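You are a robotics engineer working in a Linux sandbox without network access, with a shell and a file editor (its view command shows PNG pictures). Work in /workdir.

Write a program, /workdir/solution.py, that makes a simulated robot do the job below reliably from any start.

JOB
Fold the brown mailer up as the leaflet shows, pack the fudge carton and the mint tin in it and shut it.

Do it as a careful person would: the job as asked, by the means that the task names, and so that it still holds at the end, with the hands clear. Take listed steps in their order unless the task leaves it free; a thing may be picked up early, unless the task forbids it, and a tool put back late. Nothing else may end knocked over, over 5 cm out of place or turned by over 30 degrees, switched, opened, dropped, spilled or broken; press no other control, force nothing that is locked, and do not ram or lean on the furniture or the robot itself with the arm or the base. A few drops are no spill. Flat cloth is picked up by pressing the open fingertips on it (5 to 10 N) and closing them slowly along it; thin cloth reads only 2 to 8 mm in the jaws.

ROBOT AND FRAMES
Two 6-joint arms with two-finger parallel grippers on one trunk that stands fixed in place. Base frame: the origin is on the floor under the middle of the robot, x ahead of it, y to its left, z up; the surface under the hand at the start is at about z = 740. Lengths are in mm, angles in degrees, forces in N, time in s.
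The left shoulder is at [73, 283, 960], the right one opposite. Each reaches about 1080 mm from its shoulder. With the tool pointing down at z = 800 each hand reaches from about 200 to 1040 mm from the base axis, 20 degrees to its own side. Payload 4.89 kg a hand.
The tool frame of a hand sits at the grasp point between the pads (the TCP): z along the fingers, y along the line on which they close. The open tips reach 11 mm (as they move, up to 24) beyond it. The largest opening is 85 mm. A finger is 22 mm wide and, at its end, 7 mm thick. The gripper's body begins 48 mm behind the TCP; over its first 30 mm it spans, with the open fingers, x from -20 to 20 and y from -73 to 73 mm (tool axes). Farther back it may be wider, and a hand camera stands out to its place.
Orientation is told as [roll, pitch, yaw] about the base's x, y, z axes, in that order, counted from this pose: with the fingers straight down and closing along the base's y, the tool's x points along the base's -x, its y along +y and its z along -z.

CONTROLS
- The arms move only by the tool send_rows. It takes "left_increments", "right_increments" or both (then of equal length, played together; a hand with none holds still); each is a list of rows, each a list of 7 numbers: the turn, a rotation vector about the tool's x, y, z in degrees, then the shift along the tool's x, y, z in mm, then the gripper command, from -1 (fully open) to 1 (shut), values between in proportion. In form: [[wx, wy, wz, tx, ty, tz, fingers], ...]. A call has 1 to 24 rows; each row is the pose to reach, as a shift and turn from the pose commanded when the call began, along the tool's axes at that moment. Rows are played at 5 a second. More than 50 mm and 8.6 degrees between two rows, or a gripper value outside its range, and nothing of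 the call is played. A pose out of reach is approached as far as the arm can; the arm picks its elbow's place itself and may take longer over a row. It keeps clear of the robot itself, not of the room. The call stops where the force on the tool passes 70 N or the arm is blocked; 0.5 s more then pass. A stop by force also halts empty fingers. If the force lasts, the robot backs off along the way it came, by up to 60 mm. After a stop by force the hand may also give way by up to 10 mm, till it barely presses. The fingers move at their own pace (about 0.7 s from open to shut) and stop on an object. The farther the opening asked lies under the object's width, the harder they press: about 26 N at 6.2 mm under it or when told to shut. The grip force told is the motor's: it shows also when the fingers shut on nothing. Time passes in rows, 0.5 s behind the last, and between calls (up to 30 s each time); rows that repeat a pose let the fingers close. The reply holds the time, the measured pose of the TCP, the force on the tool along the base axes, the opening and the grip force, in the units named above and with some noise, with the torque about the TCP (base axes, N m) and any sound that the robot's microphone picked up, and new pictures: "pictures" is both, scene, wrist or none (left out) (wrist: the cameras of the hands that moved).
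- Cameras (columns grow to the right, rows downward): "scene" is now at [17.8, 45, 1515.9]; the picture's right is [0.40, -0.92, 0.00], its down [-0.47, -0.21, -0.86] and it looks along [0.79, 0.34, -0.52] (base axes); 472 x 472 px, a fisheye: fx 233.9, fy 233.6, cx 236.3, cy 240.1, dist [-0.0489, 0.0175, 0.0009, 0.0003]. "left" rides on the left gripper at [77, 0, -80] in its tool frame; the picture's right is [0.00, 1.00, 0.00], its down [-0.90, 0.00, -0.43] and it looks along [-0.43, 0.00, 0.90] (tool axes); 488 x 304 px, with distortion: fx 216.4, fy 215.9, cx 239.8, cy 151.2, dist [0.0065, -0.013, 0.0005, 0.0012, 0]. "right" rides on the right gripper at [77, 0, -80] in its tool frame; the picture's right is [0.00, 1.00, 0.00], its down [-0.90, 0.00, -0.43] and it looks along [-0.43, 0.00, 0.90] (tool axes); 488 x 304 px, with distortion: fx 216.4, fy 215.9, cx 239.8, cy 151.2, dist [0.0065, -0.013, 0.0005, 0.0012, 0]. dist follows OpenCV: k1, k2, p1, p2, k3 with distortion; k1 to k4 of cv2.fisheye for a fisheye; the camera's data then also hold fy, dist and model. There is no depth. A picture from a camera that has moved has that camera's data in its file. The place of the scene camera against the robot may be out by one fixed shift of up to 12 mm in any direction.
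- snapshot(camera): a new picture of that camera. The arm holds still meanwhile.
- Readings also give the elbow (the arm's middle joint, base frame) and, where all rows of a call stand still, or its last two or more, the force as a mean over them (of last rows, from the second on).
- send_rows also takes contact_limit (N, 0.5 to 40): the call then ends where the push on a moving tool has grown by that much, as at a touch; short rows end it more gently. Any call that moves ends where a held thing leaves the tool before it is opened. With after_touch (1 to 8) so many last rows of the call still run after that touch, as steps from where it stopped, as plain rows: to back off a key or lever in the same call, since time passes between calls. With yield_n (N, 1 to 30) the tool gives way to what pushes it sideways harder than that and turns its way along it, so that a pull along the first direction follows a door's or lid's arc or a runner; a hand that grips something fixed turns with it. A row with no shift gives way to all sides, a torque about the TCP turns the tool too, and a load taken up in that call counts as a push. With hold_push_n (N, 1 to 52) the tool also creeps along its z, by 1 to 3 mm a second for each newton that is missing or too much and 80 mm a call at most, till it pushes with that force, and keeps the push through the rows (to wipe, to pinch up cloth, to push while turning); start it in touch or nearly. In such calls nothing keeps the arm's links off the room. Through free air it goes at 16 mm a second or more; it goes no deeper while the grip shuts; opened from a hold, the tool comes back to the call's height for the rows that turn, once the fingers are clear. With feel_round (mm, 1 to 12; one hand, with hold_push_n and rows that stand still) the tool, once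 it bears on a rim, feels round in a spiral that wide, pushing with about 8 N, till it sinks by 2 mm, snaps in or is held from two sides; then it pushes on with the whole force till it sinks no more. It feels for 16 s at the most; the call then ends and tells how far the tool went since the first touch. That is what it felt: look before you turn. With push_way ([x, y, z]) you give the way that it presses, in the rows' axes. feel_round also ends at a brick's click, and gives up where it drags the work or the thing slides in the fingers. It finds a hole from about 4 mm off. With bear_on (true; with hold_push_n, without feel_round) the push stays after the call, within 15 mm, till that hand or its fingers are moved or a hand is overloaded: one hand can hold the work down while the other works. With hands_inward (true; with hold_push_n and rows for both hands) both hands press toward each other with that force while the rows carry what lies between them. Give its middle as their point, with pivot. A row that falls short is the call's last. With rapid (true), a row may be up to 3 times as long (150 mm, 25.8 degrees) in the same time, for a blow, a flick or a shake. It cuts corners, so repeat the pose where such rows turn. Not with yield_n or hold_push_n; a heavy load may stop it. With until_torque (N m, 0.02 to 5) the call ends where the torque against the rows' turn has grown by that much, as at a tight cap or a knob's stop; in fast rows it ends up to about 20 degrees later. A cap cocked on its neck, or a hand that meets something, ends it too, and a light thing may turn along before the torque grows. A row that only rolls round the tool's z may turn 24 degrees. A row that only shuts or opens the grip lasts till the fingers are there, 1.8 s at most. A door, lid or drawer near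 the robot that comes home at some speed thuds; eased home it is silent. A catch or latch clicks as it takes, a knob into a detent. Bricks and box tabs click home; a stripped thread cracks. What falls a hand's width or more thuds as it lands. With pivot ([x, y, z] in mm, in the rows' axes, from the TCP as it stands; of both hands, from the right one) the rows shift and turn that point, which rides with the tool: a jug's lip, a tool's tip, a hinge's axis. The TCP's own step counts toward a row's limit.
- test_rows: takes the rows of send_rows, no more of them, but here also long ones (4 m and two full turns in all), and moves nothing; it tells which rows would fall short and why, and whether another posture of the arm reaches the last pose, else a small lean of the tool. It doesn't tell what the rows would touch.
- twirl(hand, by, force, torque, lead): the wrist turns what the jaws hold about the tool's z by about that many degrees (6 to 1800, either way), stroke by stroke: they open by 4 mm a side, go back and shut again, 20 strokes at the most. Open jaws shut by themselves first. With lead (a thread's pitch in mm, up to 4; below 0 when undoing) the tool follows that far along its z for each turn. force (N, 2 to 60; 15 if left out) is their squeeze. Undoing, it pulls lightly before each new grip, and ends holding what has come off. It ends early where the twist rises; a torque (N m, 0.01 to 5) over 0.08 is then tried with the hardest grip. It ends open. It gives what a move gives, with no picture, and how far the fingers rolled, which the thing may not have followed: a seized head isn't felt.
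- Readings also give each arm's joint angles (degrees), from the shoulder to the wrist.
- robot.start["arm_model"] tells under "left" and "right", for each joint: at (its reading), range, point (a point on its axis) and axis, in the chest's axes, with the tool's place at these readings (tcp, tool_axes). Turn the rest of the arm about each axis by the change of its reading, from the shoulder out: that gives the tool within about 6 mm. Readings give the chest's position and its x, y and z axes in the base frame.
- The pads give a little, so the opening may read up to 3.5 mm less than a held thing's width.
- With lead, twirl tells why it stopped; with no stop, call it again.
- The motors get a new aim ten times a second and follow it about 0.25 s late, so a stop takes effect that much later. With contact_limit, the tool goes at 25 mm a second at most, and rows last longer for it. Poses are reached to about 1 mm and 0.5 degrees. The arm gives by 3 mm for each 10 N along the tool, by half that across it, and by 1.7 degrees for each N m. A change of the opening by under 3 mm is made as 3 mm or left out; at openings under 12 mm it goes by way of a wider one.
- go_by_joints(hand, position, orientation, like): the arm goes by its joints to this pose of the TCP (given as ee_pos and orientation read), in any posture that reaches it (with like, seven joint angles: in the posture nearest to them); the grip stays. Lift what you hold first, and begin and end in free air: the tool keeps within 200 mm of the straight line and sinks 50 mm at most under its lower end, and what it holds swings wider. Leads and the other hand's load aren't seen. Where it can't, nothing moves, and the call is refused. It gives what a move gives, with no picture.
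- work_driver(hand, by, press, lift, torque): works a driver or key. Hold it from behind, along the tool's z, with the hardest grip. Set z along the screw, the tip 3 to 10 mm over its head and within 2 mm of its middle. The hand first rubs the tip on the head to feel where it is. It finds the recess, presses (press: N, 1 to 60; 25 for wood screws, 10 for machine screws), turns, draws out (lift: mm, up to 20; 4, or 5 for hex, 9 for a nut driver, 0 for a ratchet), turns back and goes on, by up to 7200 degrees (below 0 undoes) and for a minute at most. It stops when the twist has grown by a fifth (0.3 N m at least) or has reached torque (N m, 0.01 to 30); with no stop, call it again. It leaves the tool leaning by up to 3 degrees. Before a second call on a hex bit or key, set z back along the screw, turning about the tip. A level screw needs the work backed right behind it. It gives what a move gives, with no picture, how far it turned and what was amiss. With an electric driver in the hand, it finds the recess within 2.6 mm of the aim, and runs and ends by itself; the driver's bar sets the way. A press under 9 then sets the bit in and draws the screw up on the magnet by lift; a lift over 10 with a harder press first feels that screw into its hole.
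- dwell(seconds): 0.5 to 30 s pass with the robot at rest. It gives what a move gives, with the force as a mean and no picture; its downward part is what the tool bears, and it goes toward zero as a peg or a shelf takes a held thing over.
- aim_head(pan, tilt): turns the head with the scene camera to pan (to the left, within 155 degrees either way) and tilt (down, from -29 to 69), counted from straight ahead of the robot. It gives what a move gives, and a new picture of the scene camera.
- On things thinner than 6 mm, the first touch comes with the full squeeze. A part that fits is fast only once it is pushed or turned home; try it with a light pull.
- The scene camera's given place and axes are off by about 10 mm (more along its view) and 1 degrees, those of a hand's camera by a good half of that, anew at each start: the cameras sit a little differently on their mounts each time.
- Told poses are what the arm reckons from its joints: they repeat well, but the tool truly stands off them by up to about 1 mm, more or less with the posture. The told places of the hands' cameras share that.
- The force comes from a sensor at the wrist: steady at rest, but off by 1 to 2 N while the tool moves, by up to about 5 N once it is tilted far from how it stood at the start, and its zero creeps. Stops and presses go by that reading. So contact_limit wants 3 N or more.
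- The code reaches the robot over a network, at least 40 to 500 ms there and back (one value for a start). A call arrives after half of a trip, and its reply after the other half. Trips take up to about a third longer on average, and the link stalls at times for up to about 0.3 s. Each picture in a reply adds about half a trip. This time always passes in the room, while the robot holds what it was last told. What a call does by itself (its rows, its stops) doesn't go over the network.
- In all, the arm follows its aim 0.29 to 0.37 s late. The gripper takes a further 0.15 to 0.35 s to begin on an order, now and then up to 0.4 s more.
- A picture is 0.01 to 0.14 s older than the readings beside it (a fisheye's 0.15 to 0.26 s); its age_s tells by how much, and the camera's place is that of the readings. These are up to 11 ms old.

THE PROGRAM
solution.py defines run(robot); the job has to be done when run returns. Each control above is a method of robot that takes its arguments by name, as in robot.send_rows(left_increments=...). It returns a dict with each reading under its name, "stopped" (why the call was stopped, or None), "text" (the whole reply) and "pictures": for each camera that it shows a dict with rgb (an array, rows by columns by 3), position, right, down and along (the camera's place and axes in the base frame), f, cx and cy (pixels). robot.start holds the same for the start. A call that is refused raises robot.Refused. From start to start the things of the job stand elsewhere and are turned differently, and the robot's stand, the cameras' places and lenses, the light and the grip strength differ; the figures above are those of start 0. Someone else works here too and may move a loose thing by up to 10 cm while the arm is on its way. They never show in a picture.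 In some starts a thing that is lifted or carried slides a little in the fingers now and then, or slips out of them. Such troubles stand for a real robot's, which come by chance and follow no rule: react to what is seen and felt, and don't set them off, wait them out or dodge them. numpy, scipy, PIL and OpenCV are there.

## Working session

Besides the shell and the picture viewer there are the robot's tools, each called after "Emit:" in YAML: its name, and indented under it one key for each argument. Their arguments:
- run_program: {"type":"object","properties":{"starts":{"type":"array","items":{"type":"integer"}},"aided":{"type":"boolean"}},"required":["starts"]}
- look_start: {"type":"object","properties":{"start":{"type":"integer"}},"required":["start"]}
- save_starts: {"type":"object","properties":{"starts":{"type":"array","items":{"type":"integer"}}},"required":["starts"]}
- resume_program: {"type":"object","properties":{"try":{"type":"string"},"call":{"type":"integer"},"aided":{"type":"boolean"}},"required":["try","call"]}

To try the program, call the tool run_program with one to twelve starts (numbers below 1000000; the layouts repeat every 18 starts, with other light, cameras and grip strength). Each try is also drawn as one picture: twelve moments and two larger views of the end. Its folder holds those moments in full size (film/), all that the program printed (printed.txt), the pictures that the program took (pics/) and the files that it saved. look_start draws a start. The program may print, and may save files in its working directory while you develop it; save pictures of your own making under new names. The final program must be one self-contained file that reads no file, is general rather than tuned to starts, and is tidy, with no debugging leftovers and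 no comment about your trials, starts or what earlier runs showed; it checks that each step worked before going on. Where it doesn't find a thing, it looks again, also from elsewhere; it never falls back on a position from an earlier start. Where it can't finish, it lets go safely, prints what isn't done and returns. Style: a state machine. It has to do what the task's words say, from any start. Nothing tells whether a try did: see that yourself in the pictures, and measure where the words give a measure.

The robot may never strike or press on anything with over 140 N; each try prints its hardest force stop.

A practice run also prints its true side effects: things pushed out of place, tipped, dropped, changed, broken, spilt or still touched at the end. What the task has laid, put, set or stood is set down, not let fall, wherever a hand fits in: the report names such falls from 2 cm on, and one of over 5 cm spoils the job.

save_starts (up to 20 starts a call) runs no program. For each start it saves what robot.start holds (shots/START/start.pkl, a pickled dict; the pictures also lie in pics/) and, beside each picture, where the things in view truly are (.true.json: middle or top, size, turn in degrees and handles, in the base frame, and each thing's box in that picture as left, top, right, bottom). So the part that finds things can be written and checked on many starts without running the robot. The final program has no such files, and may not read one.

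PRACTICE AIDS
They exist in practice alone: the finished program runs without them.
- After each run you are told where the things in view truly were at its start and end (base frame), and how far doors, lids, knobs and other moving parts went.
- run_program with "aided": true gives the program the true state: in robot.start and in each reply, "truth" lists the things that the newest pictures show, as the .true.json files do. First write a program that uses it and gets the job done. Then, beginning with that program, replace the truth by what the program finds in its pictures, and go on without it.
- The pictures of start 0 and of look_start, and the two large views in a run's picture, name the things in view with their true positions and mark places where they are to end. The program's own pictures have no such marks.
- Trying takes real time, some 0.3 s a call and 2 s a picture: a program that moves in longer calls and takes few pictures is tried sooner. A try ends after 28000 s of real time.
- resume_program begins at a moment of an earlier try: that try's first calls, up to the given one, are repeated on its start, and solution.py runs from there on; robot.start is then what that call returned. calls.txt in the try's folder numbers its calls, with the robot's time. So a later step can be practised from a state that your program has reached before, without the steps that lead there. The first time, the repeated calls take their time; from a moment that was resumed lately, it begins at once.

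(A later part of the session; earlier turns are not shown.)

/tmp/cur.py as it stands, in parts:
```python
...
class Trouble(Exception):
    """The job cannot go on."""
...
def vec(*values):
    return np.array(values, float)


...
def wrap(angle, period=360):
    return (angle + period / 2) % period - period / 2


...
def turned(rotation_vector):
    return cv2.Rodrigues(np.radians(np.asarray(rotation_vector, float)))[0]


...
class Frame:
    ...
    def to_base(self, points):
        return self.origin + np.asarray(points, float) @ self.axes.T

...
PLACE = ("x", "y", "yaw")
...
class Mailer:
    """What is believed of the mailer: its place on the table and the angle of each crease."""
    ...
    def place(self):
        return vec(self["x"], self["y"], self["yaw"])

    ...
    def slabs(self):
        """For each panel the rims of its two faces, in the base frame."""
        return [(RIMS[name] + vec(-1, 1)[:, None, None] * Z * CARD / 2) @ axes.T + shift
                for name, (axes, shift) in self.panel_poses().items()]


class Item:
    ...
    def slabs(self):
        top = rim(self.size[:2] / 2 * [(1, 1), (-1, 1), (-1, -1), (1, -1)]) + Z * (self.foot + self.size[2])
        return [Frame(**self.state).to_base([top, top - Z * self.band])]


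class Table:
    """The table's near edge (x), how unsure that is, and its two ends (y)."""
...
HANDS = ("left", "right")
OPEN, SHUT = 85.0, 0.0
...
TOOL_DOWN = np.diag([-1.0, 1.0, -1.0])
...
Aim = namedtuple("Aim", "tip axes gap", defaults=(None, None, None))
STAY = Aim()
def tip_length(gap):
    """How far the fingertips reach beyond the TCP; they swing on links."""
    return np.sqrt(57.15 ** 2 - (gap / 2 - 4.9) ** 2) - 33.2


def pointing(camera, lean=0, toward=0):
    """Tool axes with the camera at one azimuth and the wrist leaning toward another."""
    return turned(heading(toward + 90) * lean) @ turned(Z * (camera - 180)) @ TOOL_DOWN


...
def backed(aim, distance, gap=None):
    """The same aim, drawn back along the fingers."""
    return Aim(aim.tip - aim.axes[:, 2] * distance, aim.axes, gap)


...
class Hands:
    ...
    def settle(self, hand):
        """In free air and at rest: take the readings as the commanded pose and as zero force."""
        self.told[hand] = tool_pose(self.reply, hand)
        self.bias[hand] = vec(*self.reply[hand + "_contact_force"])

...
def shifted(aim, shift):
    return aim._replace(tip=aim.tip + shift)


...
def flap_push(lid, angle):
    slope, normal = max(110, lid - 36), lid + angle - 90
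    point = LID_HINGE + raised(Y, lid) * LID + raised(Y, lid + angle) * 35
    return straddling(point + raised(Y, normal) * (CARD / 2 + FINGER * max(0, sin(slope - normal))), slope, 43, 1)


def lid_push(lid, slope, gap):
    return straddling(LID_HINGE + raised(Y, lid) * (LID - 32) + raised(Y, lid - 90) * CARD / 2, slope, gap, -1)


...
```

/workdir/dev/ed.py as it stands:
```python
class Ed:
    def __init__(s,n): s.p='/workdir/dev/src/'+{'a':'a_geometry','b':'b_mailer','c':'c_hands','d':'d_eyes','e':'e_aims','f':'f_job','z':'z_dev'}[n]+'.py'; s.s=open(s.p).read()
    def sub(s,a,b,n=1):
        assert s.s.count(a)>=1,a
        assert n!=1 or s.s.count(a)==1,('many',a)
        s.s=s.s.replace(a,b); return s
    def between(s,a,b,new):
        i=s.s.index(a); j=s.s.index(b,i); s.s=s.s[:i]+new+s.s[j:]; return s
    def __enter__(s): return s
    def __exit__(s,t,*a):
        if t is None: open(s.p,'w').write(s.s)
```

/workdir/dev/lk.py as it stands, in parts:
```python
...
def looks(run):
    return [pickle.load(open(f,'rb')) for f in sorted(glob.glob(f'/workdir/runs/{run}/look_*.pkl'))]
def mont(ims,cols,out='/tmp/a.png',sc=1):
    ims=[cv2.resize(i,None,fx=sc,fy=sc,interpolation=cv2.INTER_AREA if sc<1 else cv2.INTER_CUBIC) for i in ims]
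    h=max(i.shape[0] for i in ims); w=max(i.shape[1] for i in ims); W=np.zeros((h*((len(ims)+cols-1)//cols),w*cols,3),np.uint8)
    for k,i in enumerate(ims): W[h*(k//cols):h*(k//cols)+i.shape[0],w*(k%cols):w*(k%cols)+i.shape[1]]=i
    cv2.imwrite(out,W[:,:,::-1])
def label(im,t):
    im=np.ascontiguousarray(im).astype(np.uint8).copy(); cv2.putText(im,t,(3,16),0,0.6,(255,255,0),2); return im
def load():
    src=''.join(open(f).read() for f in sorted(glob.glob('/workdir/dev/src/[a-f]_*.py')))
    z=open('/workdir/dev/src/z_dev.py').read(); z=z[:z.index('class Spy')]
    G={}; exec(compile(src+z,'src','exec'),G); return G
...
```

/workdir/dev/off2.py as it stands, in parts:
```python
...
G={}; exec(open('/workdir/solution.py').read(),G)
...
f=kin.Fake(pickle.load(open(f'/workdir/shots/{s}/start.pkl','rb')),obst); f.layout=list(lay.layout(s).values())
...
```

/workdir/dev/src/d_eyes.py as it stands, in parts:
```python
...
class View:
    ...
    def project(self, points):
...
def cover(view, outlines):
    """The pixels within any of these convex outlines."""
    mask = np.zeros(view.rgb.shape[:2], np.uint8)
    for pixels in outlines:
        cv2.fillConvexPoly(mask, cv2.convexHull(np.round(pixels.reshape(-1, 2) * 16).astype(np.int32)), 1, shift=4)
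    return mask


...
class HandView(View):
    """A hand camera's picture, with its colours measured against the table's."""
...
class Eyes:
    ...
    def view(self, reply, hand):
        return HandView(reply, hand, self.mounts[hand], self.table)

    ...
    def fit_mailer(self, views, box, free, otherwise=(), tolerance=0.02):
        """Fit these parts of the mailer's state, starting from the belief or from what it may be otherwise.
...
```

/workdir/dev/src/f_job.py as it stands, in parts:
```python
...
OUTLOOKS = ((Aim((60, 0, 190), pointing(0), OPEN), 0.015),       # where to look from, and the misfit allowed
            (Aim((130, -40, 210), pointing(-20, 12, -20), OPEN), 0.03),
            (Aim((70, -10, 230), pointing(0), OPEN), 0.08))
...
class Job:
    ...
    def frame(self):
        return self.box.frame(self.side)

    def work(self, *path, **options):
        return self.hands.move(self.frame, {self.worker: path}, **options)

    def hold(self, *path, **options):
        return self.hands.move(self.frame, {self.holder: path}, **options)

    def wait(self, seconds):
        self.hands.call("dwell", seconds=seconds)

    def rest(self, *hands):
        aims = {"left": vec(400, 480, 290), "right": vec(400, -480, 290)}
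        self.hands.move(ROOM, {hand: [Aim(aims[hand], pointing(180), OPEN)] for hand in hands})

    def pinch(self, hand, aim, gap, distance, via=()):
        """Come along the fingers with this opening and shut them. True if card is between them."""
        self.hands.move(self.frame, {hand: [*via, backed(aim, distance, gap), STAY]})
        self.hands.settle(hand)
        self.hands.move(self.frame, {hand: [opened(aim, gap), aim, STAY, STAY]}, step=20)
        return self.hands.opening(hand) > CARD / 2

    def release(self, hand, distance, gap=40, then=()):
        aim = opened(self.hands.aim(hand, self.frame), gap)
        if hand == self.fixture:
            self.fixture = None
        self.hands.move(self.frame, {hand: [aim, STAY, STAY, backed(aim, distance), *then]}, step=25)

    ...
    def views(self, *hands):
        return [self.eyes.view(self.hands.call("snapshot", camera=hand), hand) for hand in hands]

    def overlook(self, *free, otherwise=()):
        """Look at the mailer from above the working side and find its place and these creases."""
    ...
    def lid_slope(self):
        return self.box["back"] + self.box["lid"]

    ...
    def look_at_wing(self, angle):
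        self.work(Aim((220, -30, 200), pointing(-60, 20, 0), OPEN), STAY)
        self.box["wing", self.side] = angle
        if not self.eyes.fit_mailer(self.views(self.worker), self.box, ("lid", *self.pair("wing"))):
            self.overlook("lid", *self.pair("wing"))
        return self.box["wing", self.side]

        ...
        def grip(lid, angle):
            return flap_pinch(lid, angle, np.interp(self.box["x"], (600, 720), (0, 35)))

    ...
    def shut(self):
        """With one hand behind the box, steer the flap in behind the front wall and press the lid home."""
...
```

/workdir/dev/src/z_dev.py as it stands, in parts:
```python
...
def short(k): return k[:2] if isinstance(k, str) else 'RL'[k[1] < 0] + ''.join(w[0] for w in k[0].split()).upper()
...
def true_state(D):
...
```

```bash
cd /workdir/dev
cat > /tmp/e.py <<'EOF'
from ed import Ed
with Ed('f') as e:
    e.between('''OUTLOOKS = (''','''TRIES = ''','''OUTLOOKS = (Aim((60, 0, 190), pointing(0), OPEN), Aim((130, -40, 210), pointing(-20, 12, -20), OPEN),
            Aim((70, -10, 230), pointing(0), OPEN))
MISFITS = (0.015, 0.03, 0.08)                       # allowed at the first, second and third look
''')
    e.between('''    def overlook(''','''    def finished''','''    def overlook(self, *free, otherwise=(), first=None):
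        """Look at the mailer from above the working side and find its place and these creases."""
        for aim, tolerance in zip((first, *OUTLOOKS) if first else OUTLOOKS, MISFITS):
            self.work(aim, STAY)
            self.hands.settle(self.worker)
            if self.eyes.fit_mailer(self.views(self.worker), self.box, PLACE + free, otherwise, tolerance):
                return
        raise Trouble("the mailer is not to be made out")

''')
    e.sub('"""Crease the back wall by swinging the floor up against it, then push it well over."""','"""Crease the back wall by swinging the floor up against it."""')
    e.sub('''((38, 40), (50, 20), (58, 0))), STAY, step=14, turn=5)
''','''((38, 40), (50, 20), (58, 0))), STAY, step=14, turn=5)
        self.box["front"] = 58
        return "push_back"

    def push_back(self):
        """Push the back wall well over, so that it springs back to nearly upright."""
''')
    e.sub('''        self.work(Aim((20, 300, 200)))
        self.rest(self.worker)
        self.box.state.update(back=74, lid=-5)
        return "turn_to_front"
''','''        behind, beside = Aim((60, 300, 200)), Aim((170, 40, 200), pointing(0, 15, 0), OPEN)
        self.work(behind, Aim((190, 200, 220), beside.axes))
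        self.box.state.update(back=74, lid=-5)
        self.overlook("back", "lid", otherwise=[{"back": 45}, {"back": 5}], first=beside)
        if self.box["back"] < 62:
            self.work(beside, Aim((190, 200, 220)), behind)
            return "push_back" if self.box["back"] > 38 else "back_wall"
        self.work(beside)
        self.rest(self.worker)
        return "turn_to_front"
''')
    e.between('''    def look_at_wing''','''    def turn_wing''','''    def look_at_wing(self, angle):
        wing, beside = ("wing", self.side), Aim((220, -30, 200), pointing(-60, 20, 0), OPEN)
        self.box[wing] = angle
        self.overlook("lid", wing, otherwise=[{wing: 0}, {wing: 50}], first=beside)
        return self.box[wing]

''')
    e.sub('''        self.hold(grip, STAY, step=10, turn=4)
        return "turn_wing"''','''        self.hold(grip, STAY, step=10, turn=4)
        return "turn_wing" if self.box["wing", self.side] < 40 else "flap"''')
    e.between('''        lid = self.lid_slope()
        flat = grip(lid, 0)''','''        self.work(*(grip(*at) for at in course), *[STAY] * 4)''','''        lid, start = self.lid_slope(), self.box["flap"]
        first = grip(lid, start)
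        beside = Aim(backed(first, 60).tip + vec(50, -20, 10), pointing(0), 60)
        if not self.pinch(self.worker, first, 60, 60, via=[beside]):
            self.release(self.worker, 60, 60, then=[beside])
            self.overlook("lid", "flap", first=SIDE_VIEW)
            return "flap"
        course = zip(np.linspace(lid, 64, 5)[1:], np.maximum(start, (30, 60, 85, 108)))
''')
    e.between('''    def shut(self):''','''    # When something''','''    def shut(self):
        """With one hand behind the box, steer the flap in behind the front wall and press the lid home."""
        self.work(SIDE_VIEW, STAY)
        if not self.eyes.fit_mailer(self.views(*HANDS), self.box, PLACE + ("lid", "flap"), [{"flap": 0}]):
            self.overlook("lid", "flap", otherwise=[{"flap": 0}], first=SIDE_VIEW)
        lid, flap = self.lid_slope(), self.box["flap"]
        if flap < 25:
            return "hold_side"
        if lid > 160 and flap < 80:
            raise Trouble("the flap stands outside the front wall")
        behind = [Aim((-180, 70, 150), pointing(135), SHUT), Aim((0, 100, 110), turned(Y * -20) @ pointing(102, 14, 90))]
        self.hold(*behind, Aim((0, 85, 48)), STAY, step=30)
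        self.hands.settle(self.holder)
        self.hold(Aim((0, 66.5, 48)), STAY, step=8)
        tuck = ((lid, flap), (128, flap + 2), (136, 68), (140, 84), (143, 98), (146, 111), (152, 112), (158, 111))
        tuck = [flap_push(slope, max(angle, flap)) for slope, angle in tuck if lid <= slope < 160]
        home = ((159, 122, 56), (162, 115, 66), (170, 105, 70), (178, 100, 70), (183, 100, 70))
        home = [lid_push(*at) for at in home if at[0] > lid]
        first = (tuck + home)[0]
        self.work(Aim((150, -80, 200), pointing(-45, 25, -45), first.gap), shifted(first, vec(0, -10, 40)), STAY)
        self.hands.settle(self.worker)
        self.work(*tuck, STAY, step=4)
        self.work(*home, step=4)
        self.wait(5)
        self.work(shifted(home[-1], Z * 20), Aim((150, -60, 170)), step=20)
        self.hold(Aim((0, 85, 48)), Aim((0, 100, 110)), Aim((-200, 60, 150), pointing(150)))
        self.box.state.update(lid=180 - self.box["back"], flap=90)
        ajar = [{"flap": 55}, {"lid": 65}, {"lid": 35, "flap": 55}]
        self.overlook("lid", "flap", otherwise=ajar, first=Aim((190, -20, 140), pointing(0, 30, 0), OPEN))
        if self.lid_slope() < 175 or self.box["flap"] < 80:
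            return "shut"
        self.rest(*HANDS)
        return None

''')
    e.sub('''MISFITS = ''','''SIDE_VIEW = Aim((190, -20, 170), pointing(0, 20, 0), OPEN)
MISFITS = ''')
    e.sub('''# How an item is packed: across which of its sizes it is gripped, at which y of the box it is set down, to
# which y it is slid, and behind which y all of it has to end.''','''# How an item is packed: the size across which it is gripped, the y of the box at which it is set down, the y
# toward which it slides if it is in the way, and the y behind which all of it has to end.''')
EOF
PYTHONPATH=. python3 /tmp/e.py; grep -n "wing\|flap\|shut" ../runs/048_start[346]/fits.txt | cut -c1-250; cat off2.py | head -60
```

```text
../runs/048_start3/fits.txt:48:[259] pinch turn_wing 3.3
../runs/048_start3/fits.txt:49:[266] wait plough_wing F[ 2.  -0.2 -0.4]
../runs/048_start3/fits.txt:50:[269] plough_wing True 0.001 166 li=-1.6(+3.0) LW=92.9 | RR=89 RFE=90 RI=92 RO=90 RBE=90 fr=90 ba=90 LI=86 LR=93 LFE=90 x=661 ya=-90
../runs/048_start3/fits.txt:53:[280] pinch turn_wing 3.3
../runs/048_start3/fits.txt:54:[287] wait plough_wing F[ 2.   0.4 -0.6]
../runs/048_start3/fits.txt:55:[290] plough_wing True 0.001 168 li=-0.2(+3.9) RW=92.9 | LR=93 LFE=90 LO=90 LI=87 LBE=90 LW=96 fr=90 ba=91 RI=92 RR=88 RFE=90 x=662 ya=-90
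../runs/048_start3/fits.txt:56:[292] pinch flap 3.3
../runs/048_start3/fits.txt:57:[297] wait flap F[0.  4.5 8.6]
../runs/048_start3/fits.txt:58:[303] shut True 0.003 280 x=666.8(+0.8) y=0.5(+0.5) ya=-89.8(+0.2) li=26.4 fl=47.1(-2.3) | RW=96 RR=88 LW=96 RO=90 RFE=90 RI=92 LR=92 RBE=90 LO=90 LFE=90 LI=88
../runs/048_start3/fits.txt:59:[310] wait shut F[ 0.4 -1.2  4.2]
../runs/048_start3/fits.txt:60:[315] shut True 0.001 197 x=663.0(-1.0) y=-1.0(-1.0) ya=-89.4(+0.1) li=93.7(+2.2) | RR=88 RO=90 RFE=90 RI=92 RW=96 RBE=90 fl=88 fr=89 ba=91 LW=96 LR=92
../runs/048_start4/fits.txt:54:[294] pinch turn_wing 3.2
../runs/048_start4/fits.txt:55:[301] wait plough_wing F[1.8 0.  1. ]
../runs/048_start4/fits.txt:56:[304] plough_wing True 0.001 172 li=-3.1(+2.1) LW=92.7 | RR=92 RFE=90 RI=88 RO=90 RBE=90 fr=90 ba=90 LI=93 LR=86 LFE=90 x=724 ya=-90
../runs/048_start4/fits.txt:59:[315] pinch turn_wing 2.8
../runs/048_start4/fits.txt:60:[322] wait plough_wing F[ 1.5  0.6 -0.1]
../runs/048_start4/fits.txt:61:[325] plough_wing True 0.001 175 li=-1.1(+3.0) RW=92.6 | LR=86 LFE=90 LI=95 LO=90 LBE=90 LW=96 fr=90 ba=90 RI=88 RR=91 RFE=90 x=724 ya=-90
../runs/048_start4/fits.txt:62:[327] pinch flap 2.8
../runs/048_start4/fits.txt:63:[332] wait flap F[ 0.3 -1.9  5.5]
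../runs/048_start4/fits.txt:64:[338] shut True 0.003 280 x=727.1(-0.9) y=-0.7(+0.3) ya=-90.4(-0.4) li=24.6(+2.4) fl=48.9(-2.1) | RW=94 RR=91 LW=96 RO=90 RFE=90 RI=88 LR=84 RBE=90 LO=90 LFE=90
../runs/048_start4/fits.txt:65:[345] wait shut F[-0.3 -0.4  1.6]
../runs/048_start4/fits.txt:66:[350] shut True 0.001 197 x=724.2(-1.8) y=-0.6(+0.4) ya=-89.9(+0.1) li=93.6(+2.6) | RR=91 RO=90 RFE=90 RI=88 RW=94 RBE=90 fl=89 fr=89 ba=91 LW=96 LR=84
../runs/048_start6/fits.txt:45:[245] pinch turn_wing 2.9
../runs/048_start6/fits.txt:46:[252] wait plough_wing F[ 1.9  0.4 -0.3]
../runs/048_start6/fits.txt:47:[255] plough_wing True 0.001 168 li=-3.6(+2.5) LW=92.4 | RR=90 RFE=90 RI=91 RO=90 RBE=90 fr=90 ba=90 LI=91 LR=88 LFE=90 x=670 ya=-90
../runs/048_start6/fits.txt:50:[266] pinch turn_wing 2.9
../runs/048_start6/fits.txt:51:[273] wait plough_wing F[ 1.6  0.1 -0.2]
../runs/048_start6/fits.txt:52:[276] plough_wing True 0.001 175 li=-3.9(+1.7) RW=92.2 | LR=88 LFE=90 LI=93 LO=90 LBE=90 LW=92 fr=90 ba=90 RI=91 RR=88 RFE=90 x=669 ya=-90
../runs/048_start6/fits.txt:53:[278] pinch flap 2.9
../runs/048_start6/fits.txt:54:[283] wait flap F[-1.5 -3.8  1.1]
../runs/048_start6/fits.txt:55:[289] shut True 0.003 262 x=673.4(-1.6) y=1.0(-0.0) ya=-90.1(-0.1) li=24.2 fl=49.8(+0.2) | RW=92 RR=88 LW=92 RO=90 RFE=90 RI=91 LR=86 RBE=90 LO=90 LFE=90 LI=93
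../runs/048_start6/fits.txt:56:[296] wait shut F[-0.5  0.9  3.6]
../runs/048_start6/fits.txt:57:[301] shut True 0.001 197 x=670.2(+0.2) y=-0.2(-0.2) ya=-90.3(-0.8) li=93.4(+2.1) | RR=88 RO=90 RFE=90 RI=91 RW=92 RBE=90 fl=88 fr=89 ba=91 LW=92 LR=86
"""off2.py start edge [callA callB]: kinematic dry run of ../solution.py"""
import sys,pickle,kin,numpy as np,cv2,lay
from scipy.spatial import cKDTree
s=int(sys.argv[1]); kin.Fake.edge=int(sys.argv[2])
G={}; exec(open('/workdir/solution.py').read(),G)
PT={}
for n,p in G['PANELS'].items():
    P=np.array(p.outline,np.float32); g=np.stack(np.meshgrid(*[np.linspace(P[:,i].min(),P[:,i].max(),int(np.ptp(P[:,i])/4)+2) for i in(0,1)]),-1).reshape(-1,2)
    PT[n]=np.c_[g,np.zeros(len(g))][[cv2.pointPolygonTest(P,(float(x),float(y)),True)>-.1 for x,y in g]]
def obst(p,l,S):
    b=G['JOB'].box
    if not b or G['JOB'].now in('turn_to_front','back_wall'): return []
    T={n:v for n,v in b.panel_poses().items() if abs(v[0][2,2]-1)>.01 or v[1][2]>743}
    if not T: return []
    Q=np.vstack([PT[n]@R.T+t for n,(R,t) in T.items()]); N=np.concatenate([[G['short'](n)]*len(PT[n]) for n in T])
    m=(l!='pad')&(l!='back'); d,i=cKDTree(Q).query(p[m]); k=d.argmin()
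    return [(d[k]+8,f'{l[m][k]}-{N[i[k]]}+8')]
f=kin.Fake(pickle.load(open(f'/workdir/shots/{s}/start.pkl','rb')),obst); f.layout=list(lay.layout(s).values())
rep=f.reply
def reply():
    r=rep(); r['pictures']={'scene':None}; r['stopped']=r.get('stopped')
    for h in('left','right'): r[h+'_finger_gap']=max(r[h+'_finger_gap'],2.8); r[h+'_grasp_force']=20
    r['text']='click'
    return r
f.reply=reply; f.lim=8
G['run'](f); print('worst',f.worst,'t',round(f.t))
if len(sys.argv)>3:
    for n,P,g,q in f.trace:
        if int(sys.argv[3])<=n<=int(sys.argv[4]): print(n,*[f"{h[0]} {P[h][0].round()} {q[h].round()}" for h in P])
```

```bash
cd /workdir/dev; sed -i 's/home = \[lid_push(\*at) for at in home if at\[0\] > lid\]/home = [lid_push(*at) for at in home if at[0] > min(lid, 175)]/' src/f_job.py
cat > tw.py <<'EOF'
from lk import *; import sys,time
globals().update(load())
for run in ('048_start3','048_start4','048_start6'):
  for l in looks(run):
    if l['kind']!='mailer' or l['state'] not in('plough_wing','shut'): continue
    e=Eyes(); e.table=Table(0,0,0); vars(e.table).update(l['table']); e.mounts=l['mounts']; S=true_state(l['truth']); w=('wing',l['side'])
    V=[e.view(*r) for r in l['replies']]
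    if l['state']=='plough_wing': C=[(('lid',w),{w:a},[{w:0},{w:50}]) for a in (92,70,50,115)]
    elif len(V)==2: C=[(('lid','flap'),g,[{'flap':0}]) for g in ({},{'lid':91,'flap':90})]
    else: C=[(('lid','flap'),g,[{"flap": 55}, {"lid": 65}, {"lid": 35, "flap": 55}]) for g in ({},{'flap':55},{'lid':65})]
    for free,g,o in C:
        box=Mailer(0,0,0); box.state.update(l['before']); box.state.update(g)
        ok=e.fit_mailer(V,box,PLACE+free,o,.015)
        print(run[-1],l['n'],list(g.values()),ok,'%.3f'%e.misfit,e.edges,*['%s=%.1f'%(short(k),box[k])+('(%+.1f)'%wrap(box[k]-S[k]) if k in S else '') for k in PLACE+free])
EOF
python3 tw.py; sed -i "s/in('turn_to_front','back_wall')/in('turn_to_front','back_wall')/" off2.py; ./bd truth=False; for a in "0 512" "9 412" "16 612" "7 462"; do python3 off2.py $a 2>&1 | tail -12 | cut -c1-330; done
```

```text
3 269 [92] True 0.001 172 x=661.5(+0.5) y=0.2(+0.2) ya=-89.5(+0.5) li=-2.5(+2.1) LW=92.5
3 269 [70] True 0.001 176 x=661.5(+0.5) y=0.2(+0.2) ya=-89.5(+0.5) li=-2.5(+2.1) LW=70.7
3 269 [50] True 0.001 171 x=661.5(+0.5) y=0.1(+0.1) ya=-89.5(+0.5) li=-2.5(+2.1) LW=50.4
3 269 [115] True 0.001 172 x=661.5(+0.5) y=0.3(+0.3) ya=-89.5(+0.5) li=-2.6(+2.0) LW=114.5
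3 290 [92] True 0.001 177 x=660.8(-1.2) y=-0.5(-1.5) ya=-89.7(-0.2) li=-1.1(+3.0) RW=92.3
3 290 [70] True 0.001 176 x=660.7(-1.3) y=-0.5(-1.5) ya=-89.7(-0.2) li=-1.1(+3.0) RW=70.6
3 290 [50] True 0.001 178 x=660.7(-1.3) y=-0.5(-1.5) ya=-89.7(-0.2) li=-1.0(+3.1) RW=50.3
3 290 [115] True 0.001 175 x=660.8(-1.2) y=-0.7(-1.7) ya=-89.7(-0.2) li=-1.1(+3.0) RW=114.4
3 303 [] True 0.003 280 x=666.8(+0.8) y=0.5(+0.5) ya=-89.8(+0.2) li=26.4 fl=47.1(-2.3)
3 303 [91, 90] True 0.015 276 x=666.8(+0.8) y=0.5(+0.5) ya=-89.9(+0.1) li=26.5 fl=2.1(-47.3)
3 315 [] True 0.001 197 x=663.0(-1.0) y=-1.0(-1.0) ya=-89.4(+0.1) li=93.7(+2.2) fl=90.0(+1.9)
3 315 [55] True 0.001 207 x=663.1(-0.9) y=-1.0(-1.0) ya=-89.4(+0.1) li=89.7(-1.8) fl=75.6(-12.5)
3 315 [65] True 0.001 220 x=662.9(-1.1) y=-1.0(-1.0) ya=-89.3(+0.2) li=88.3(-3.2) fl=90.0(+1.9)
4 304 [92] True 0.001 173 x=722.9(-1.1) y=-0.5(-0.5) ya=-89.8(+0.2) li=-4.0(+1.2) LW=92.0
4 304 [70] True 0.001 173 x=722.8(-1.2) y=-0.6(-0.6) ya=-89.8(+0.2) li=-3.9(+1.3) LW=70.5
4 304 [50] True 0.001 175 x=722.8(-1.2) y=-0.6(-0.6) ya=-89.8(+0.2) li=-3.9(+1.3) LW=50.2
4 304 [115] True 0.001 173 x=723.0(-1.0) y=-0.4(-0.4) ya=-89.9(+0.1) li=-4.0(+1.2) LW=113.9
4 325 [92] True 0.001 179 x=722.1(-1.9) y=-0.6(-0.6) ya=-90.0(-0.0) li=-1.9(+2.2) RW=92.1
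4 325 [70] True 0.001 180 x=722.1(-1.9) y=-0.6(-0.6) ya=-90.0(-0.0) li=-1.8(+2.3) RW=70.5
4 325 [50] True 0.001 179 x=722.1(-1.9) y=-0.6(-0.6) ya=-90.0(-0.0) li=-1.8(+2.3) RW=50.3
4 325 [115] True 0.001 179 x=722.2(-1.8) y=-0.7(-0.7) ya=-90.0(+0.0) li=-1.9(+2.2) RW=114.1
4 338 [] True 0.003 280 x=727.1(-0.9) y=-0.7(+0.3) ya=-90.4(-0.4) li=24.6(+2.4) fl=48.9(-2.1)
4 338 [91, 90] False 0.020 272 x=723.8(-4.2) y=0.0(+1.0) ya=-90.0(+0.0) li=91.0(+68.8) fl=90.0(+39.0)
4 350 [] True 0.001 197 x=724.2(-1.8) y=-0.6(+0.4) ya=-89.9(+0.1) li=93.6(+2.6) fl=90.0(+1.4)
4 350 [55] True 0.001 213 x=724.2(-1.8) y=-0.5(+0.5) ya=-89.9(+0.1) li=88.5(-2.5) fl=73.7(-14.9)
4 350 [65] True 0.001 219 x=724.1(-1.9) y=-0.6(+0.4) ya=-89.9(+0.1) li=87.6(-3.4) fl=83.2(-5.4)
6 255 [92] True 0.001 168 x=668.5(-1.5) y=0.6(+0.6) ya=-90.5(-0.5) li=-3.7(+2.4) LW=92.3
6 255 [70] True 0.001 168 x=668.5(-1.5) y=0.6(+0.6) ya=-90.5(-0.5) li=-3.6(+2.5) LW=70.6
6 255 [50] True 0.001 169 x=668.5(-1.5) y=0.5(+0.5) ya=-90.4(-0.4) li=-3.6(+2.5) LW=50.3
6 255 [115] True 0.001 167 x=668.6(-1.4) y=0.6(+0.6) ya=-90.5(-0.5) li=-3.7(+2.4) LW=114.3
6 276 [92] True 0.001 174 x=669.7(+0.7) y=1.0(+1.0) ya=-90.5(-0.5) li=-4.3(+1.3) RW=91.6
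6 276 [70] True 0.001 174 x=669.7(+0.7) y=1.0(+1.0) ya=-90.5(-0.5) li=-4.2(+1.4) RW=70.2
6 276 [50] True 0.001 176 x=669.7(+0.7) y=1.0(+1.0) ya=-90.5(-0.5) li=-4.2(+1.4) RW=50.2
6 276 [115] True 0.001 175 x=669.7(+0.7) y=0.9(+0.9) ya=-90.4(-0.4) li=-4.4(+1.2) RW=113.5
6 289 [] True 0.003 262 x=673.4(-1.6) y=1.0(-0.0) ya=-90.1(-0.1) li=24.2 fl=49.8(+0.2)
6 289 [91, 90] False 0.029 241 x=669.4(-5.6) y=0.0(-1.0) ya=-90.0(+0.0) li=91.0 fl=90.0(+40.4)
6 301 [] True 0.001 197 x=670.2(+0.2) y=-0.2(-0.2) ya=-90.3(-0.8) li=93.4(+2.1) fl=90.0(+1.8)
6 301 [55] True 0.001 213 x=670.2(+0.2) y=-0.2(-0.2) ya=-90.2(-0.7) li=87.7(-3.6) fl=72.6(-15.6)
6 301 [65] True 0.001 216 x=670.0(-0.0) y=-0.3(-0.3) ya=-90.1(-0.6) li=86.9(-4.4) fl=84.1(-4.1)
survey+@0 calibrate+@2 clear_table+@24 line_up+@24 drag+@27 line_up+@32 front_wall+@35 back_wall+@47 push_back+@55 turn_to_front+@65 take_hold+@71 ears+@80 hand_over+@92 ears-@97 straighten-@109 outer_wall-@115 hand_over-@127 outer_wall+@132 inner_wall+@144 hand_over+@154 inner_wall-@159 let_go-@169 pack-@170 check_item-@185 pac
END call 342 t 631.9
worst (np.float64(8.083589166060811), 'Rlink-RI+8', 113) t 632
survey+@0 calibrate+@2 clear_table+@24 line_up+@24 drag+@27 line_up+@32 drag+@35 line_up+@40 drag+@43 line_up+@48 drag+@51 line_up+@56 front_wall+@59 back_wall+@71 push_back+@79 turn_to_front+@89 take_hold+@95 ears+@104 hand_over+@116 ears-@121 straighten-@133 outer_wall-@139 hand_over-@151 outer_wall+@156 inner_wall+@168 hand_o
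END call 365 t 662.5999999999999
worst (np.float64(8.083589166060811), 'Rlink-RI+8', 131) t 663
survey+@0 calibrate+@2 clear_table+@24 line_up+@24 drag-@27 line_up-@32 drag-@35 line_up-@40 drag-@43 line_up-@48 front_wall-@51 back_wall-@63 push_back-@71 turn_to_front-@81 take_hold-@87 ears-@96 hand_over-@108 ears+@113 straighten+@125 outer_wall+@131 hand_over+@143 outer_wall-@148 inner_wall-@160 hand_over-@170 inner_wall+@1
END call 377 t 699.4000000000007
worst (np.float64(8.083589166060811), 'Rlink-RI+8', 138) t 699
survey+@0 calibrate+@2 clear_table+@24 clear_table+@38 line_up+@38 drag+@41 line_up+@46 drag+@49 line_up+@54 drag+@57 line_up+@62 drag+@65 line_up+@70 front_wall+@73 back_wall+@85 push_back+@93 turn_to_front+@103 take_hold+@109 ears+@118 hand_over+@130 ears-@135 straighten-@147 outer_wall-@153 hand_over-@165 outer_wall+@170 inne
END call 389 t 728.7000000000006
worst (np.float64(8.083589166060811), 'Rlink-RI+8', 142) t 729
```

```bash
cd /workdir/dev; cat > ob.py <<'EOF'
from lk import *; import itertools
globals().update(load())
l=[l for l in looks('048_start6') if l['kind']=='mailer' and l['state']=='plough_wing'][1]
rep,hand=l['replies'][0]; box=Mailer(0,0,0); box.state.update(l['before']); side=l['side']; fr=box.frame(side); w=('wing',side)
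table=Table(0,0,0); vars(table).update(l['table']); print(hand,side,vars(table),box.place())
def synth(aim):
    r=dict(rep); A=fr.axes@aim.axes@fr.flip; p=fr.to_base(aim.tip)-A[:,2]*tip_length(aim.gap)
    r[hand+'_ee_pos']=p; r[hand+'_orientation']=Rotation.from_matrix(A@TOOL_DOWN.T).as_euler('xyz',degrees=True); r[hand+'_finger_gap']=aim.gap
    pic=dict(rep['pictures'][hand]); pic.update(position=p+A@vec(77,0,-80),right=A@Y,down=A@vec(-.9,0,-.43),along=A@vec(-.43,0,.9)); r['pictures']={hand:pic}
    return HandView(r,hand,None,table)
def sil(v,**k):
    b=Mailer(0,0,0); b.state.update(box.state); b.state.update(k.get('s',{})); return cover(v,[v.project(s) for s in b.slabs()])>0
R=[]
for tip,ax,gap in itertools.product([(30,-20,200),(0,-30,200),(60,-40,200),(30,-40,170),(90,-20,200),(110,-20,180),(60,-20,230),(110,0,230)],[(-90,0,0),(-90,15,-90),(-135,0,0),(180,0,0),(180,15,0),(-135,15,0),(-110,15,0)],(SHUT,OPEN)):
    aim=Aim(vec(*tip),pointing(*ax),gap); v=synth(aim); u=v.usable
    d=[((sil(v,s={w:a})^sil(v,s={w:b}))&u).sum()/(b-a) for a,b in((70,80),(80,90),(90,100))]
    dl=((sil(v,s={'lid':-6})^sil(v,s={'lid':0}))&u).sum()/6
    S=sil(v); per=((S^(cv2.erode(S.astype(np.uint8),np.ones((3,3)))>0))&u).sum()
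    R.append((min(d),tip,ax,gap,np.round(d),round(dl),per,v))
R.sort(key=lambda r:-r[0])
for r in R[:14]: print(*r[1:-1])
ims=[]
for r in R[:6]:
    v=r[-1]; im=np.zeros(v.rgb.shape,np.uint8); im[v.usable]=(60,90,130); im[sil(v,s={w:75})]=(255,0,0); im[sil(v)]=(170,120,60); im[~v.usable]//=3; ims.append(label(im,str(r[1:4])))
mont(ims,3)
EOF
python3 ob.py
```

```text
right 1 {'edge': np.float64(569.4244828648998), 'doubt': 15, 'right': np.float64(-595.0), 'left': np.float64(675.0)} [669.4   0.  -90. ]
(110, -20, 180) (180, 0, 0) 85.0 [83. 85. 88.] 202 473
(110, -20, 180) (180, 0, 0) 0.0 [70. 70. 70.] 206 457
(30, -40, 170) (-110, 15, 0) 85.0 [62. 72. 74.] 89 608
(90, -20, 200) (180, 0, 0) 85.0 [56. 57. 58.] 547 530
(30, -20, 200) (-90, 15, -90) 85.0 [51. 58. 55.] 80 570
(30, -20, 200) (-110, 15, 0) 85.0 [50. 58. 55.] 166 661
(90, -20, 200) (-135, 0, 0) 85.0 [51. 55. 50.] 171 573
(30, -20, 200) (-90, 0, 0) 85.0 [49. 55. 51.] 88 476
(30, -20, 200) (-135, 15, 0) 85.0 [49. 51. 52.] 386 799
(90, -20, 200) (180, 0, 0) 0.0 [48. 49. 50.] 952 581
(60, -40, 200) (-135, 15, 0) 85.0 [49. 52. 48.] 293 772
(110, -20, 180) (-135, 0, 0) 0.0 [62. 64. 46.] 102 605
(60, -40, 200) (180, 15, 0) 0.0 [46. 47. 47.] 1083 614
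(90, -20, 200) (180, 15, 0) 85.0 [56. 52. 46.] 1121 596
```

View /tmp/a.png

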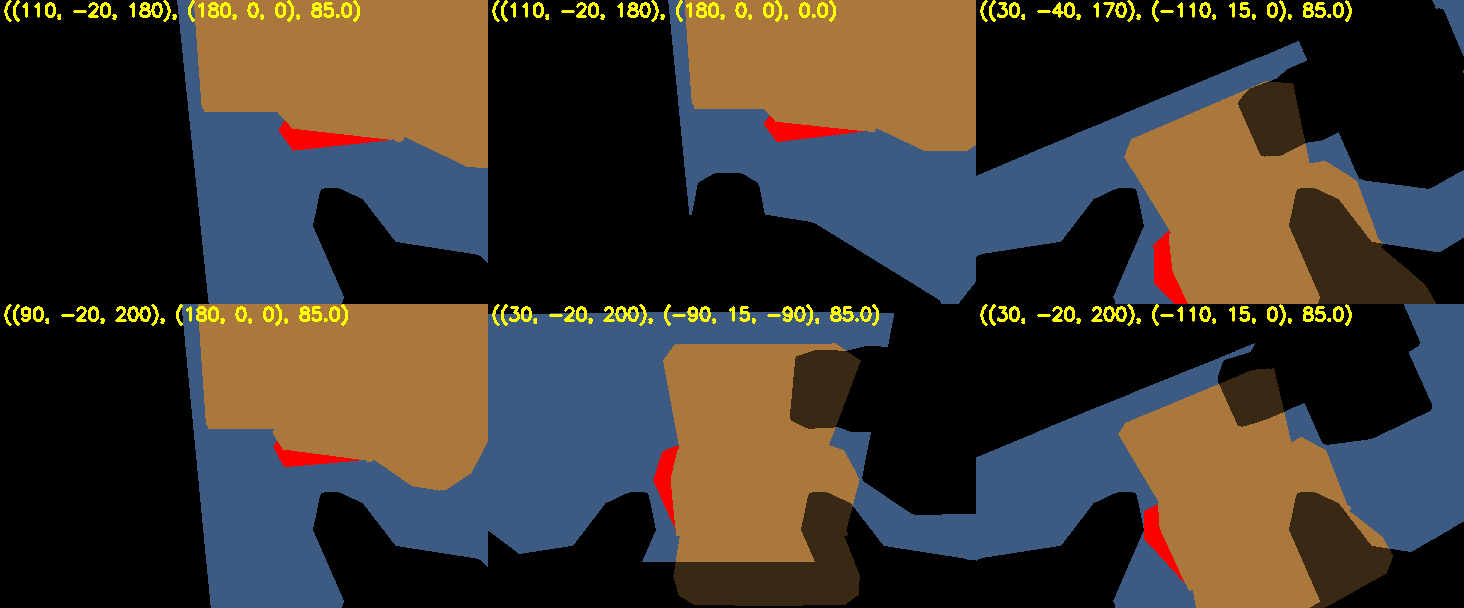

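```bash
cd /workdir/dev; cat > /tmp/e.py <<'EOF'
from ed import Ed
with Ed('f') as e:
    e.between('''    def look_at_wing''','''    def turn_wing''','''    def look_at_wing(self, angle):
        """Seen from above the box's middle, a wing stands out against the table."""
        wing, beside = ("wing", self.side), Aim((200, -35, 200), pointing(-90), OPEN)
        self.box[wing] = angle
        self.work(beside)
        self.overlook("lid", wing, otherwise=[{wing: 0}, {wing: 50}], first=Aim((90, -35, 200), pointing(-135)))
        self.work(beside)
        return self.box[wing]

''')
    e.sub("if angle < 83:","if angle < 88:")
    e.sub("if lid > 160 and flap < 80:","if lid > 160 and flap < 65:")
    e.sub('or self.box["flap"] < 80:','or self.box["flap"] < 65:')
EOF
PYTHONPATH=. python3 /tmp/e.py; ./bd truth=False; sed -n '/^class Fake/,$p' kin.py | head -70; for a in "9 412" "16 612"; do python3 off2.py $a 2>&1 | tail -12 | sed 's/.*let_go/let_go/' | cut -c1-400; done
```

```text
class Fake:
    """kinematic stand-in for the robot: reports clearances and joint limits"""
    class Refused(Exception): pass
    edge=440
    def __init__(s,start,obst=None):
        s.start=start; s.q={h:np.array(start[h+'_joint angles'],float) for h in('left','right')}; s.obst=obst
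        R0=np.diag([-1.,1,-1]); s.R0=R0
        s.P={h:(np.array(start[h+'_ee_pos'],float),Rot.from_euler('xyz',start[h+'_orientation'],degrees=True).as_matrix()@R0) for h in s.q}
        s.gap={h:start[h+'_finger_gap'] for h in s.q}; s.n=0; s.trace=[]; s.t=0; s.say=True; s.worst=(1e9,)
    def reply(s):
        r={'stopped':None,'text':'','pictures':{},'truth':[],'time':s.t}
        for h in s.q:
            r[h+'_ee_pos']=s.P[h][0].tolist(); r[h+'_orientation']=Rot.from_matrix(s.P[h][1]@s.R0.T).as_euler('xyz',degrees=True).tolist()
            r[h+'_contact_force']=[0,0,0]; r[h+'_finger_gap']=s.gap[h]; r[h+'_joint angles']=s.q[h].tolist(); r[h+'_grasp_force']=0
        return r
    def snapshot(s,**k): return s.reply()
    aim_head=dwell=snapshot
    def pts(s,h): P,l=handpts(s.gap[h]); return P@s.P[h][1].T+s.P[h][0],l
    def check(s):
        (a,la),(b,lb)=s.pts('left'),s.pts('right'); A,B=armspheres('left',s.q['left']),armspheres('right',s.q['right'])
        d,i=cKDTree(a).query(b); k=d.argmin(); c=[(d[k],f'{la[i[k]]}-{lb[k]}')]
        c.append(((cKDTree(a).query(B[:,:3])[0]-B[:,3]).min(),'Lhand-Rarm')); c.append(((cKDTree(b).query(A[:,:3])[0]-A[:,3]).min(),'Rhand-Larm'))
        c.append(((np.linalg.norm(A[:,None,:3]-B[None,:,:3],axis=2)-A[:,None,3]-B[None,:,3]).min(),'arm-arm'))
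        for n,p,l,S in(('L',a,la,A),('R',b,lb,B)):
            m=(l!='pad')&(l!='back'); k=p[m,2].argmin(); c.append((p[m,2][k]-740+10,f'{n}{l[m][k]}-table+10')); c.append(((np.hypot(np.maximum(S[:,2]-740,0),np.maximum(s.edge-S[:,0],0))-S[:,3]).min(),n+'arm-table'))
            if s.obst: c+= [(d,n+t) for d,t in s.obst(p,l,S)]
        return min(c)
    def send_rows(s,left_increments=None,right_increments=None,contact_limit=None,**k):
        W={h:np.array(x) for h,x in(('left',left_increments),('right',right_increments)) if x is not None}
        s.n+=1; P0=dict(s.P); worst=(1e9,''); msg=set(); N=len(next(iter(W.values()))); assert N<=24; s.t+=N*.2+.9
        for i in range(N):
            for h,x in W.items():
                p,R=P0[h][0]+P0[h][1]@x[i,3:6],P0[h][1]@Rot.from_rotvec(x[i,:3],degrees=True).as_matrix()
                assert np.linalg.norm(p-s.P[h][0])<=50 and np.degrees(Rot.from_matrix(R@s.P[h][1].T).magnitude())<=8.6,'row too long'
                s.P[h]=(p,R); s.gap[h]=85*(1-x[i,6])/2; s.q[h],e=ik(h,s.q[h],p,R)
                if e>1: msg.add(h+' unreachable')
                for j in J:
                    lo,hi=AM[h]['range'][j]
                    if not lo+4<s.q[h][j]<hi-4: msg.add(f'{h} j{j} limit')
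                if not 14<abs(s.q[h][5])<166: msg.add(h+' near singular')
            worst=min(worst,s.check()); s.trace.append((s.n,dict(s.P),dict(s.gap),{h:s.q[h].copy() for h in s.q}))
            pass
        s.worst=min(s.worst,worst+(s.n,))
        if s.say and(worst[0]<getattr(s,"lim",15) or msg): print(f'   CHECK call {s.n}: {worst[0]:.0f} {worst[1]}',*msg)
        return s.reply()
let_go-@193 pack-@194 check_item-@208 pack-@211 check_item-@225 pack-@228 check_item-@242 pack-@245 check_item-@259 pack-@262 check_item-@276 pack-@279 check_item-@293 pack-@296 check_item-@310 pack-@313 check_item-@327 pack-@330 check_item-@344 pack-@347 check_item-@361 Not done: the step 'pack' and those after it (it was tried 10 times).
END call 365 t 662.5999999999999
worst (np.float64(8.083589166060811), 'Rlink-RI+8', 131) t 663
let_go+@185 pack+@186 pack-@196 check_item-@211 pack-@214 check_item-@229 pack-@232 check_item-@247 pack-@250 check_item-@265 pack-@268 check_item-@283 pack-@286 check_item-@301 pack-@304 check_item-@319 pack-@322 check_item-@337 pack-@340 check_item-@355 pack-@358 check_item-@373 Not done: the step 'pack' and those after it (it was tried 10 times).
END call 377 t 699.4000000000007
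worst (np.float64(8.083589166060811), 'Rlink-RI+8', 138) t 699
```

```bash
cd /workdir/dev; python3 - <<'EOF'
s=open('off2.py').read()
s=s.replace("f.reply=reply; f.lim=8","""f.reply=reply; f.lim=12
def ci(self):
    self.to_pack.pop(0); self.rest(self.worker)
    if self.to_pack: return 'pack'
    self.side=-1; return 'hold_side'
G['Job'].check_item=ci""")
open('off2.py','w').write(s)
EOF
for a in "9 412" "16 612"; do python3 off2.py $a 2>&1 | sed 's/[a-z_]*[+-]@[0-9]* \([a-z_]*[+-]@[0-9]* \)*\([a-z_]*[+-]@[0-9]* \)/\2/' | cut -c1-200; done
```

```text
take_hold+@95    CHECK call 74: 12 Lknuckle-fr+8
ears+@104    CHECK call 81: 11 Rlink-RBE+8
ears-@121    CHECK call 94: 11 Llink-LBE+8
inner_wall+@168    CHECK call 130: 8 Rknuckle-RI+8
   CHECK call 131: 8 Rlink-RI+8
   CHECK call 132: 8 Rlink-RI+8
   CHECK call 133: 9 Rpalm-RI+8
   CHECK call 134: 8 Rlink-RI+8
inner_wall-@183    CHECK call 143: 8 Lknuckle-LI+8
   CHECK call 144: 8 Llink-LI+8
   CHECK call 145: 8 Llink-LI+8
   CHECK call 146: 9 Lpalm-LI+8
   CHECK call 147: 8 Llink-LI+8
pack-@194    CHECK call 157: 8 Llink-li+8
   CHECK call 158: 9 Llink-li+8
   CHECK call 159: 9 Llink-li+8
   CHECK call 160: 9 Llink-li+8
turn_wing-@231    CHECK call 183: 9 arm-arm
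plough_wing-@237    CHECK call 187: 8 Llink-LW+8
   CHECK call 188: 8 Llink-LW+8
   CHECK call 189: 9 Llink-LW+8
turn_wing+@254    CHECK call 203: 9 arm-arm
plough_wing+@260    CHECK call 207: 8 Rlink-RW+8
   CHECK call 208: 8 Rlink-RW+8
   CHECK call 209: 9 Rlink-RW+8
shut+@278    CHECK call 226: 8 Rknuckle-fl+8
   CHECK call 227: 8 Rlink-fl+8
   CHECK call 228: 8 Rlink-fl+8
END call 293 t 666.7000000000004
worst (np.float64(8.068384851205678), 'Rlink-fl+8', 227) t 667
take_hold-@87    CHECK call 68: 12 Rknuckle-fr+8
ears-@96    CHECK call 75: 11 Llink-LBE+8
ears+@113    CHECK call 88: 11 Rlink-RBE+8
inner_wall-@160    CHECK call 124: 8 Lknuckle-LI+8
   CHECK call 125: 8 Llink-LI+8
   CHECK call 126: 8 Llink-LI+8
   CHECK call 127: 9 Lpalm-LI+8
   CHECK call 128: 8 Llink-LI+8
inner_wall+@175    CHECK call 137: 8 Rknuckle-RI+8
   CHECK call 138: 8 Rlink-RI+8
   CHECK call 139: 8 Rlink-RI+8
   CHECK call 140: 9 Rpalm-RI+8
   CHECK call 141: 8 Rlink-RI+8
pack-@196    CHECK call 160: 8 Llink-li+8
   CHECK call 161: 9 Llink-li+8
   CHECK call 162: 9 Llink-li+8
   CHECK call 163: 9 Llink-li+8
turn_wing-@244    CHECK call 194: 9 arm-arm
plough_wing-@250    CHECK call 198: 8 Llink-LW+8
   CHECK call 199: 8 Llink-LW+8
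   CHECK call 200: 9 Llink-LW+8
turn_wing+@267    CHECK call 214: 9 arm-arm
plough_wing+@273    CHECK call 218: 8 Rlink-RW+8
   CHECK call 219: 8 Rlink-RW+8
   CHECK call 220: 9 Rlink-RW+8
flap+@282    CHECK call 225: 10 Rknuckle-fl+8
   CHECK call 226: 8 Rknuckle-fl+8
shut+@292    CHECK call 238: 8 Rknuckle-fl+8
   CHECK call 239: 8 Rlink-fl+8
   CHECK call 240: 8 Rlink-fl+8
END call 307 t 697.1000000000004
worst (np.float64(8.068384851205643), 'Rlink-fl+8', 239) t 697
```

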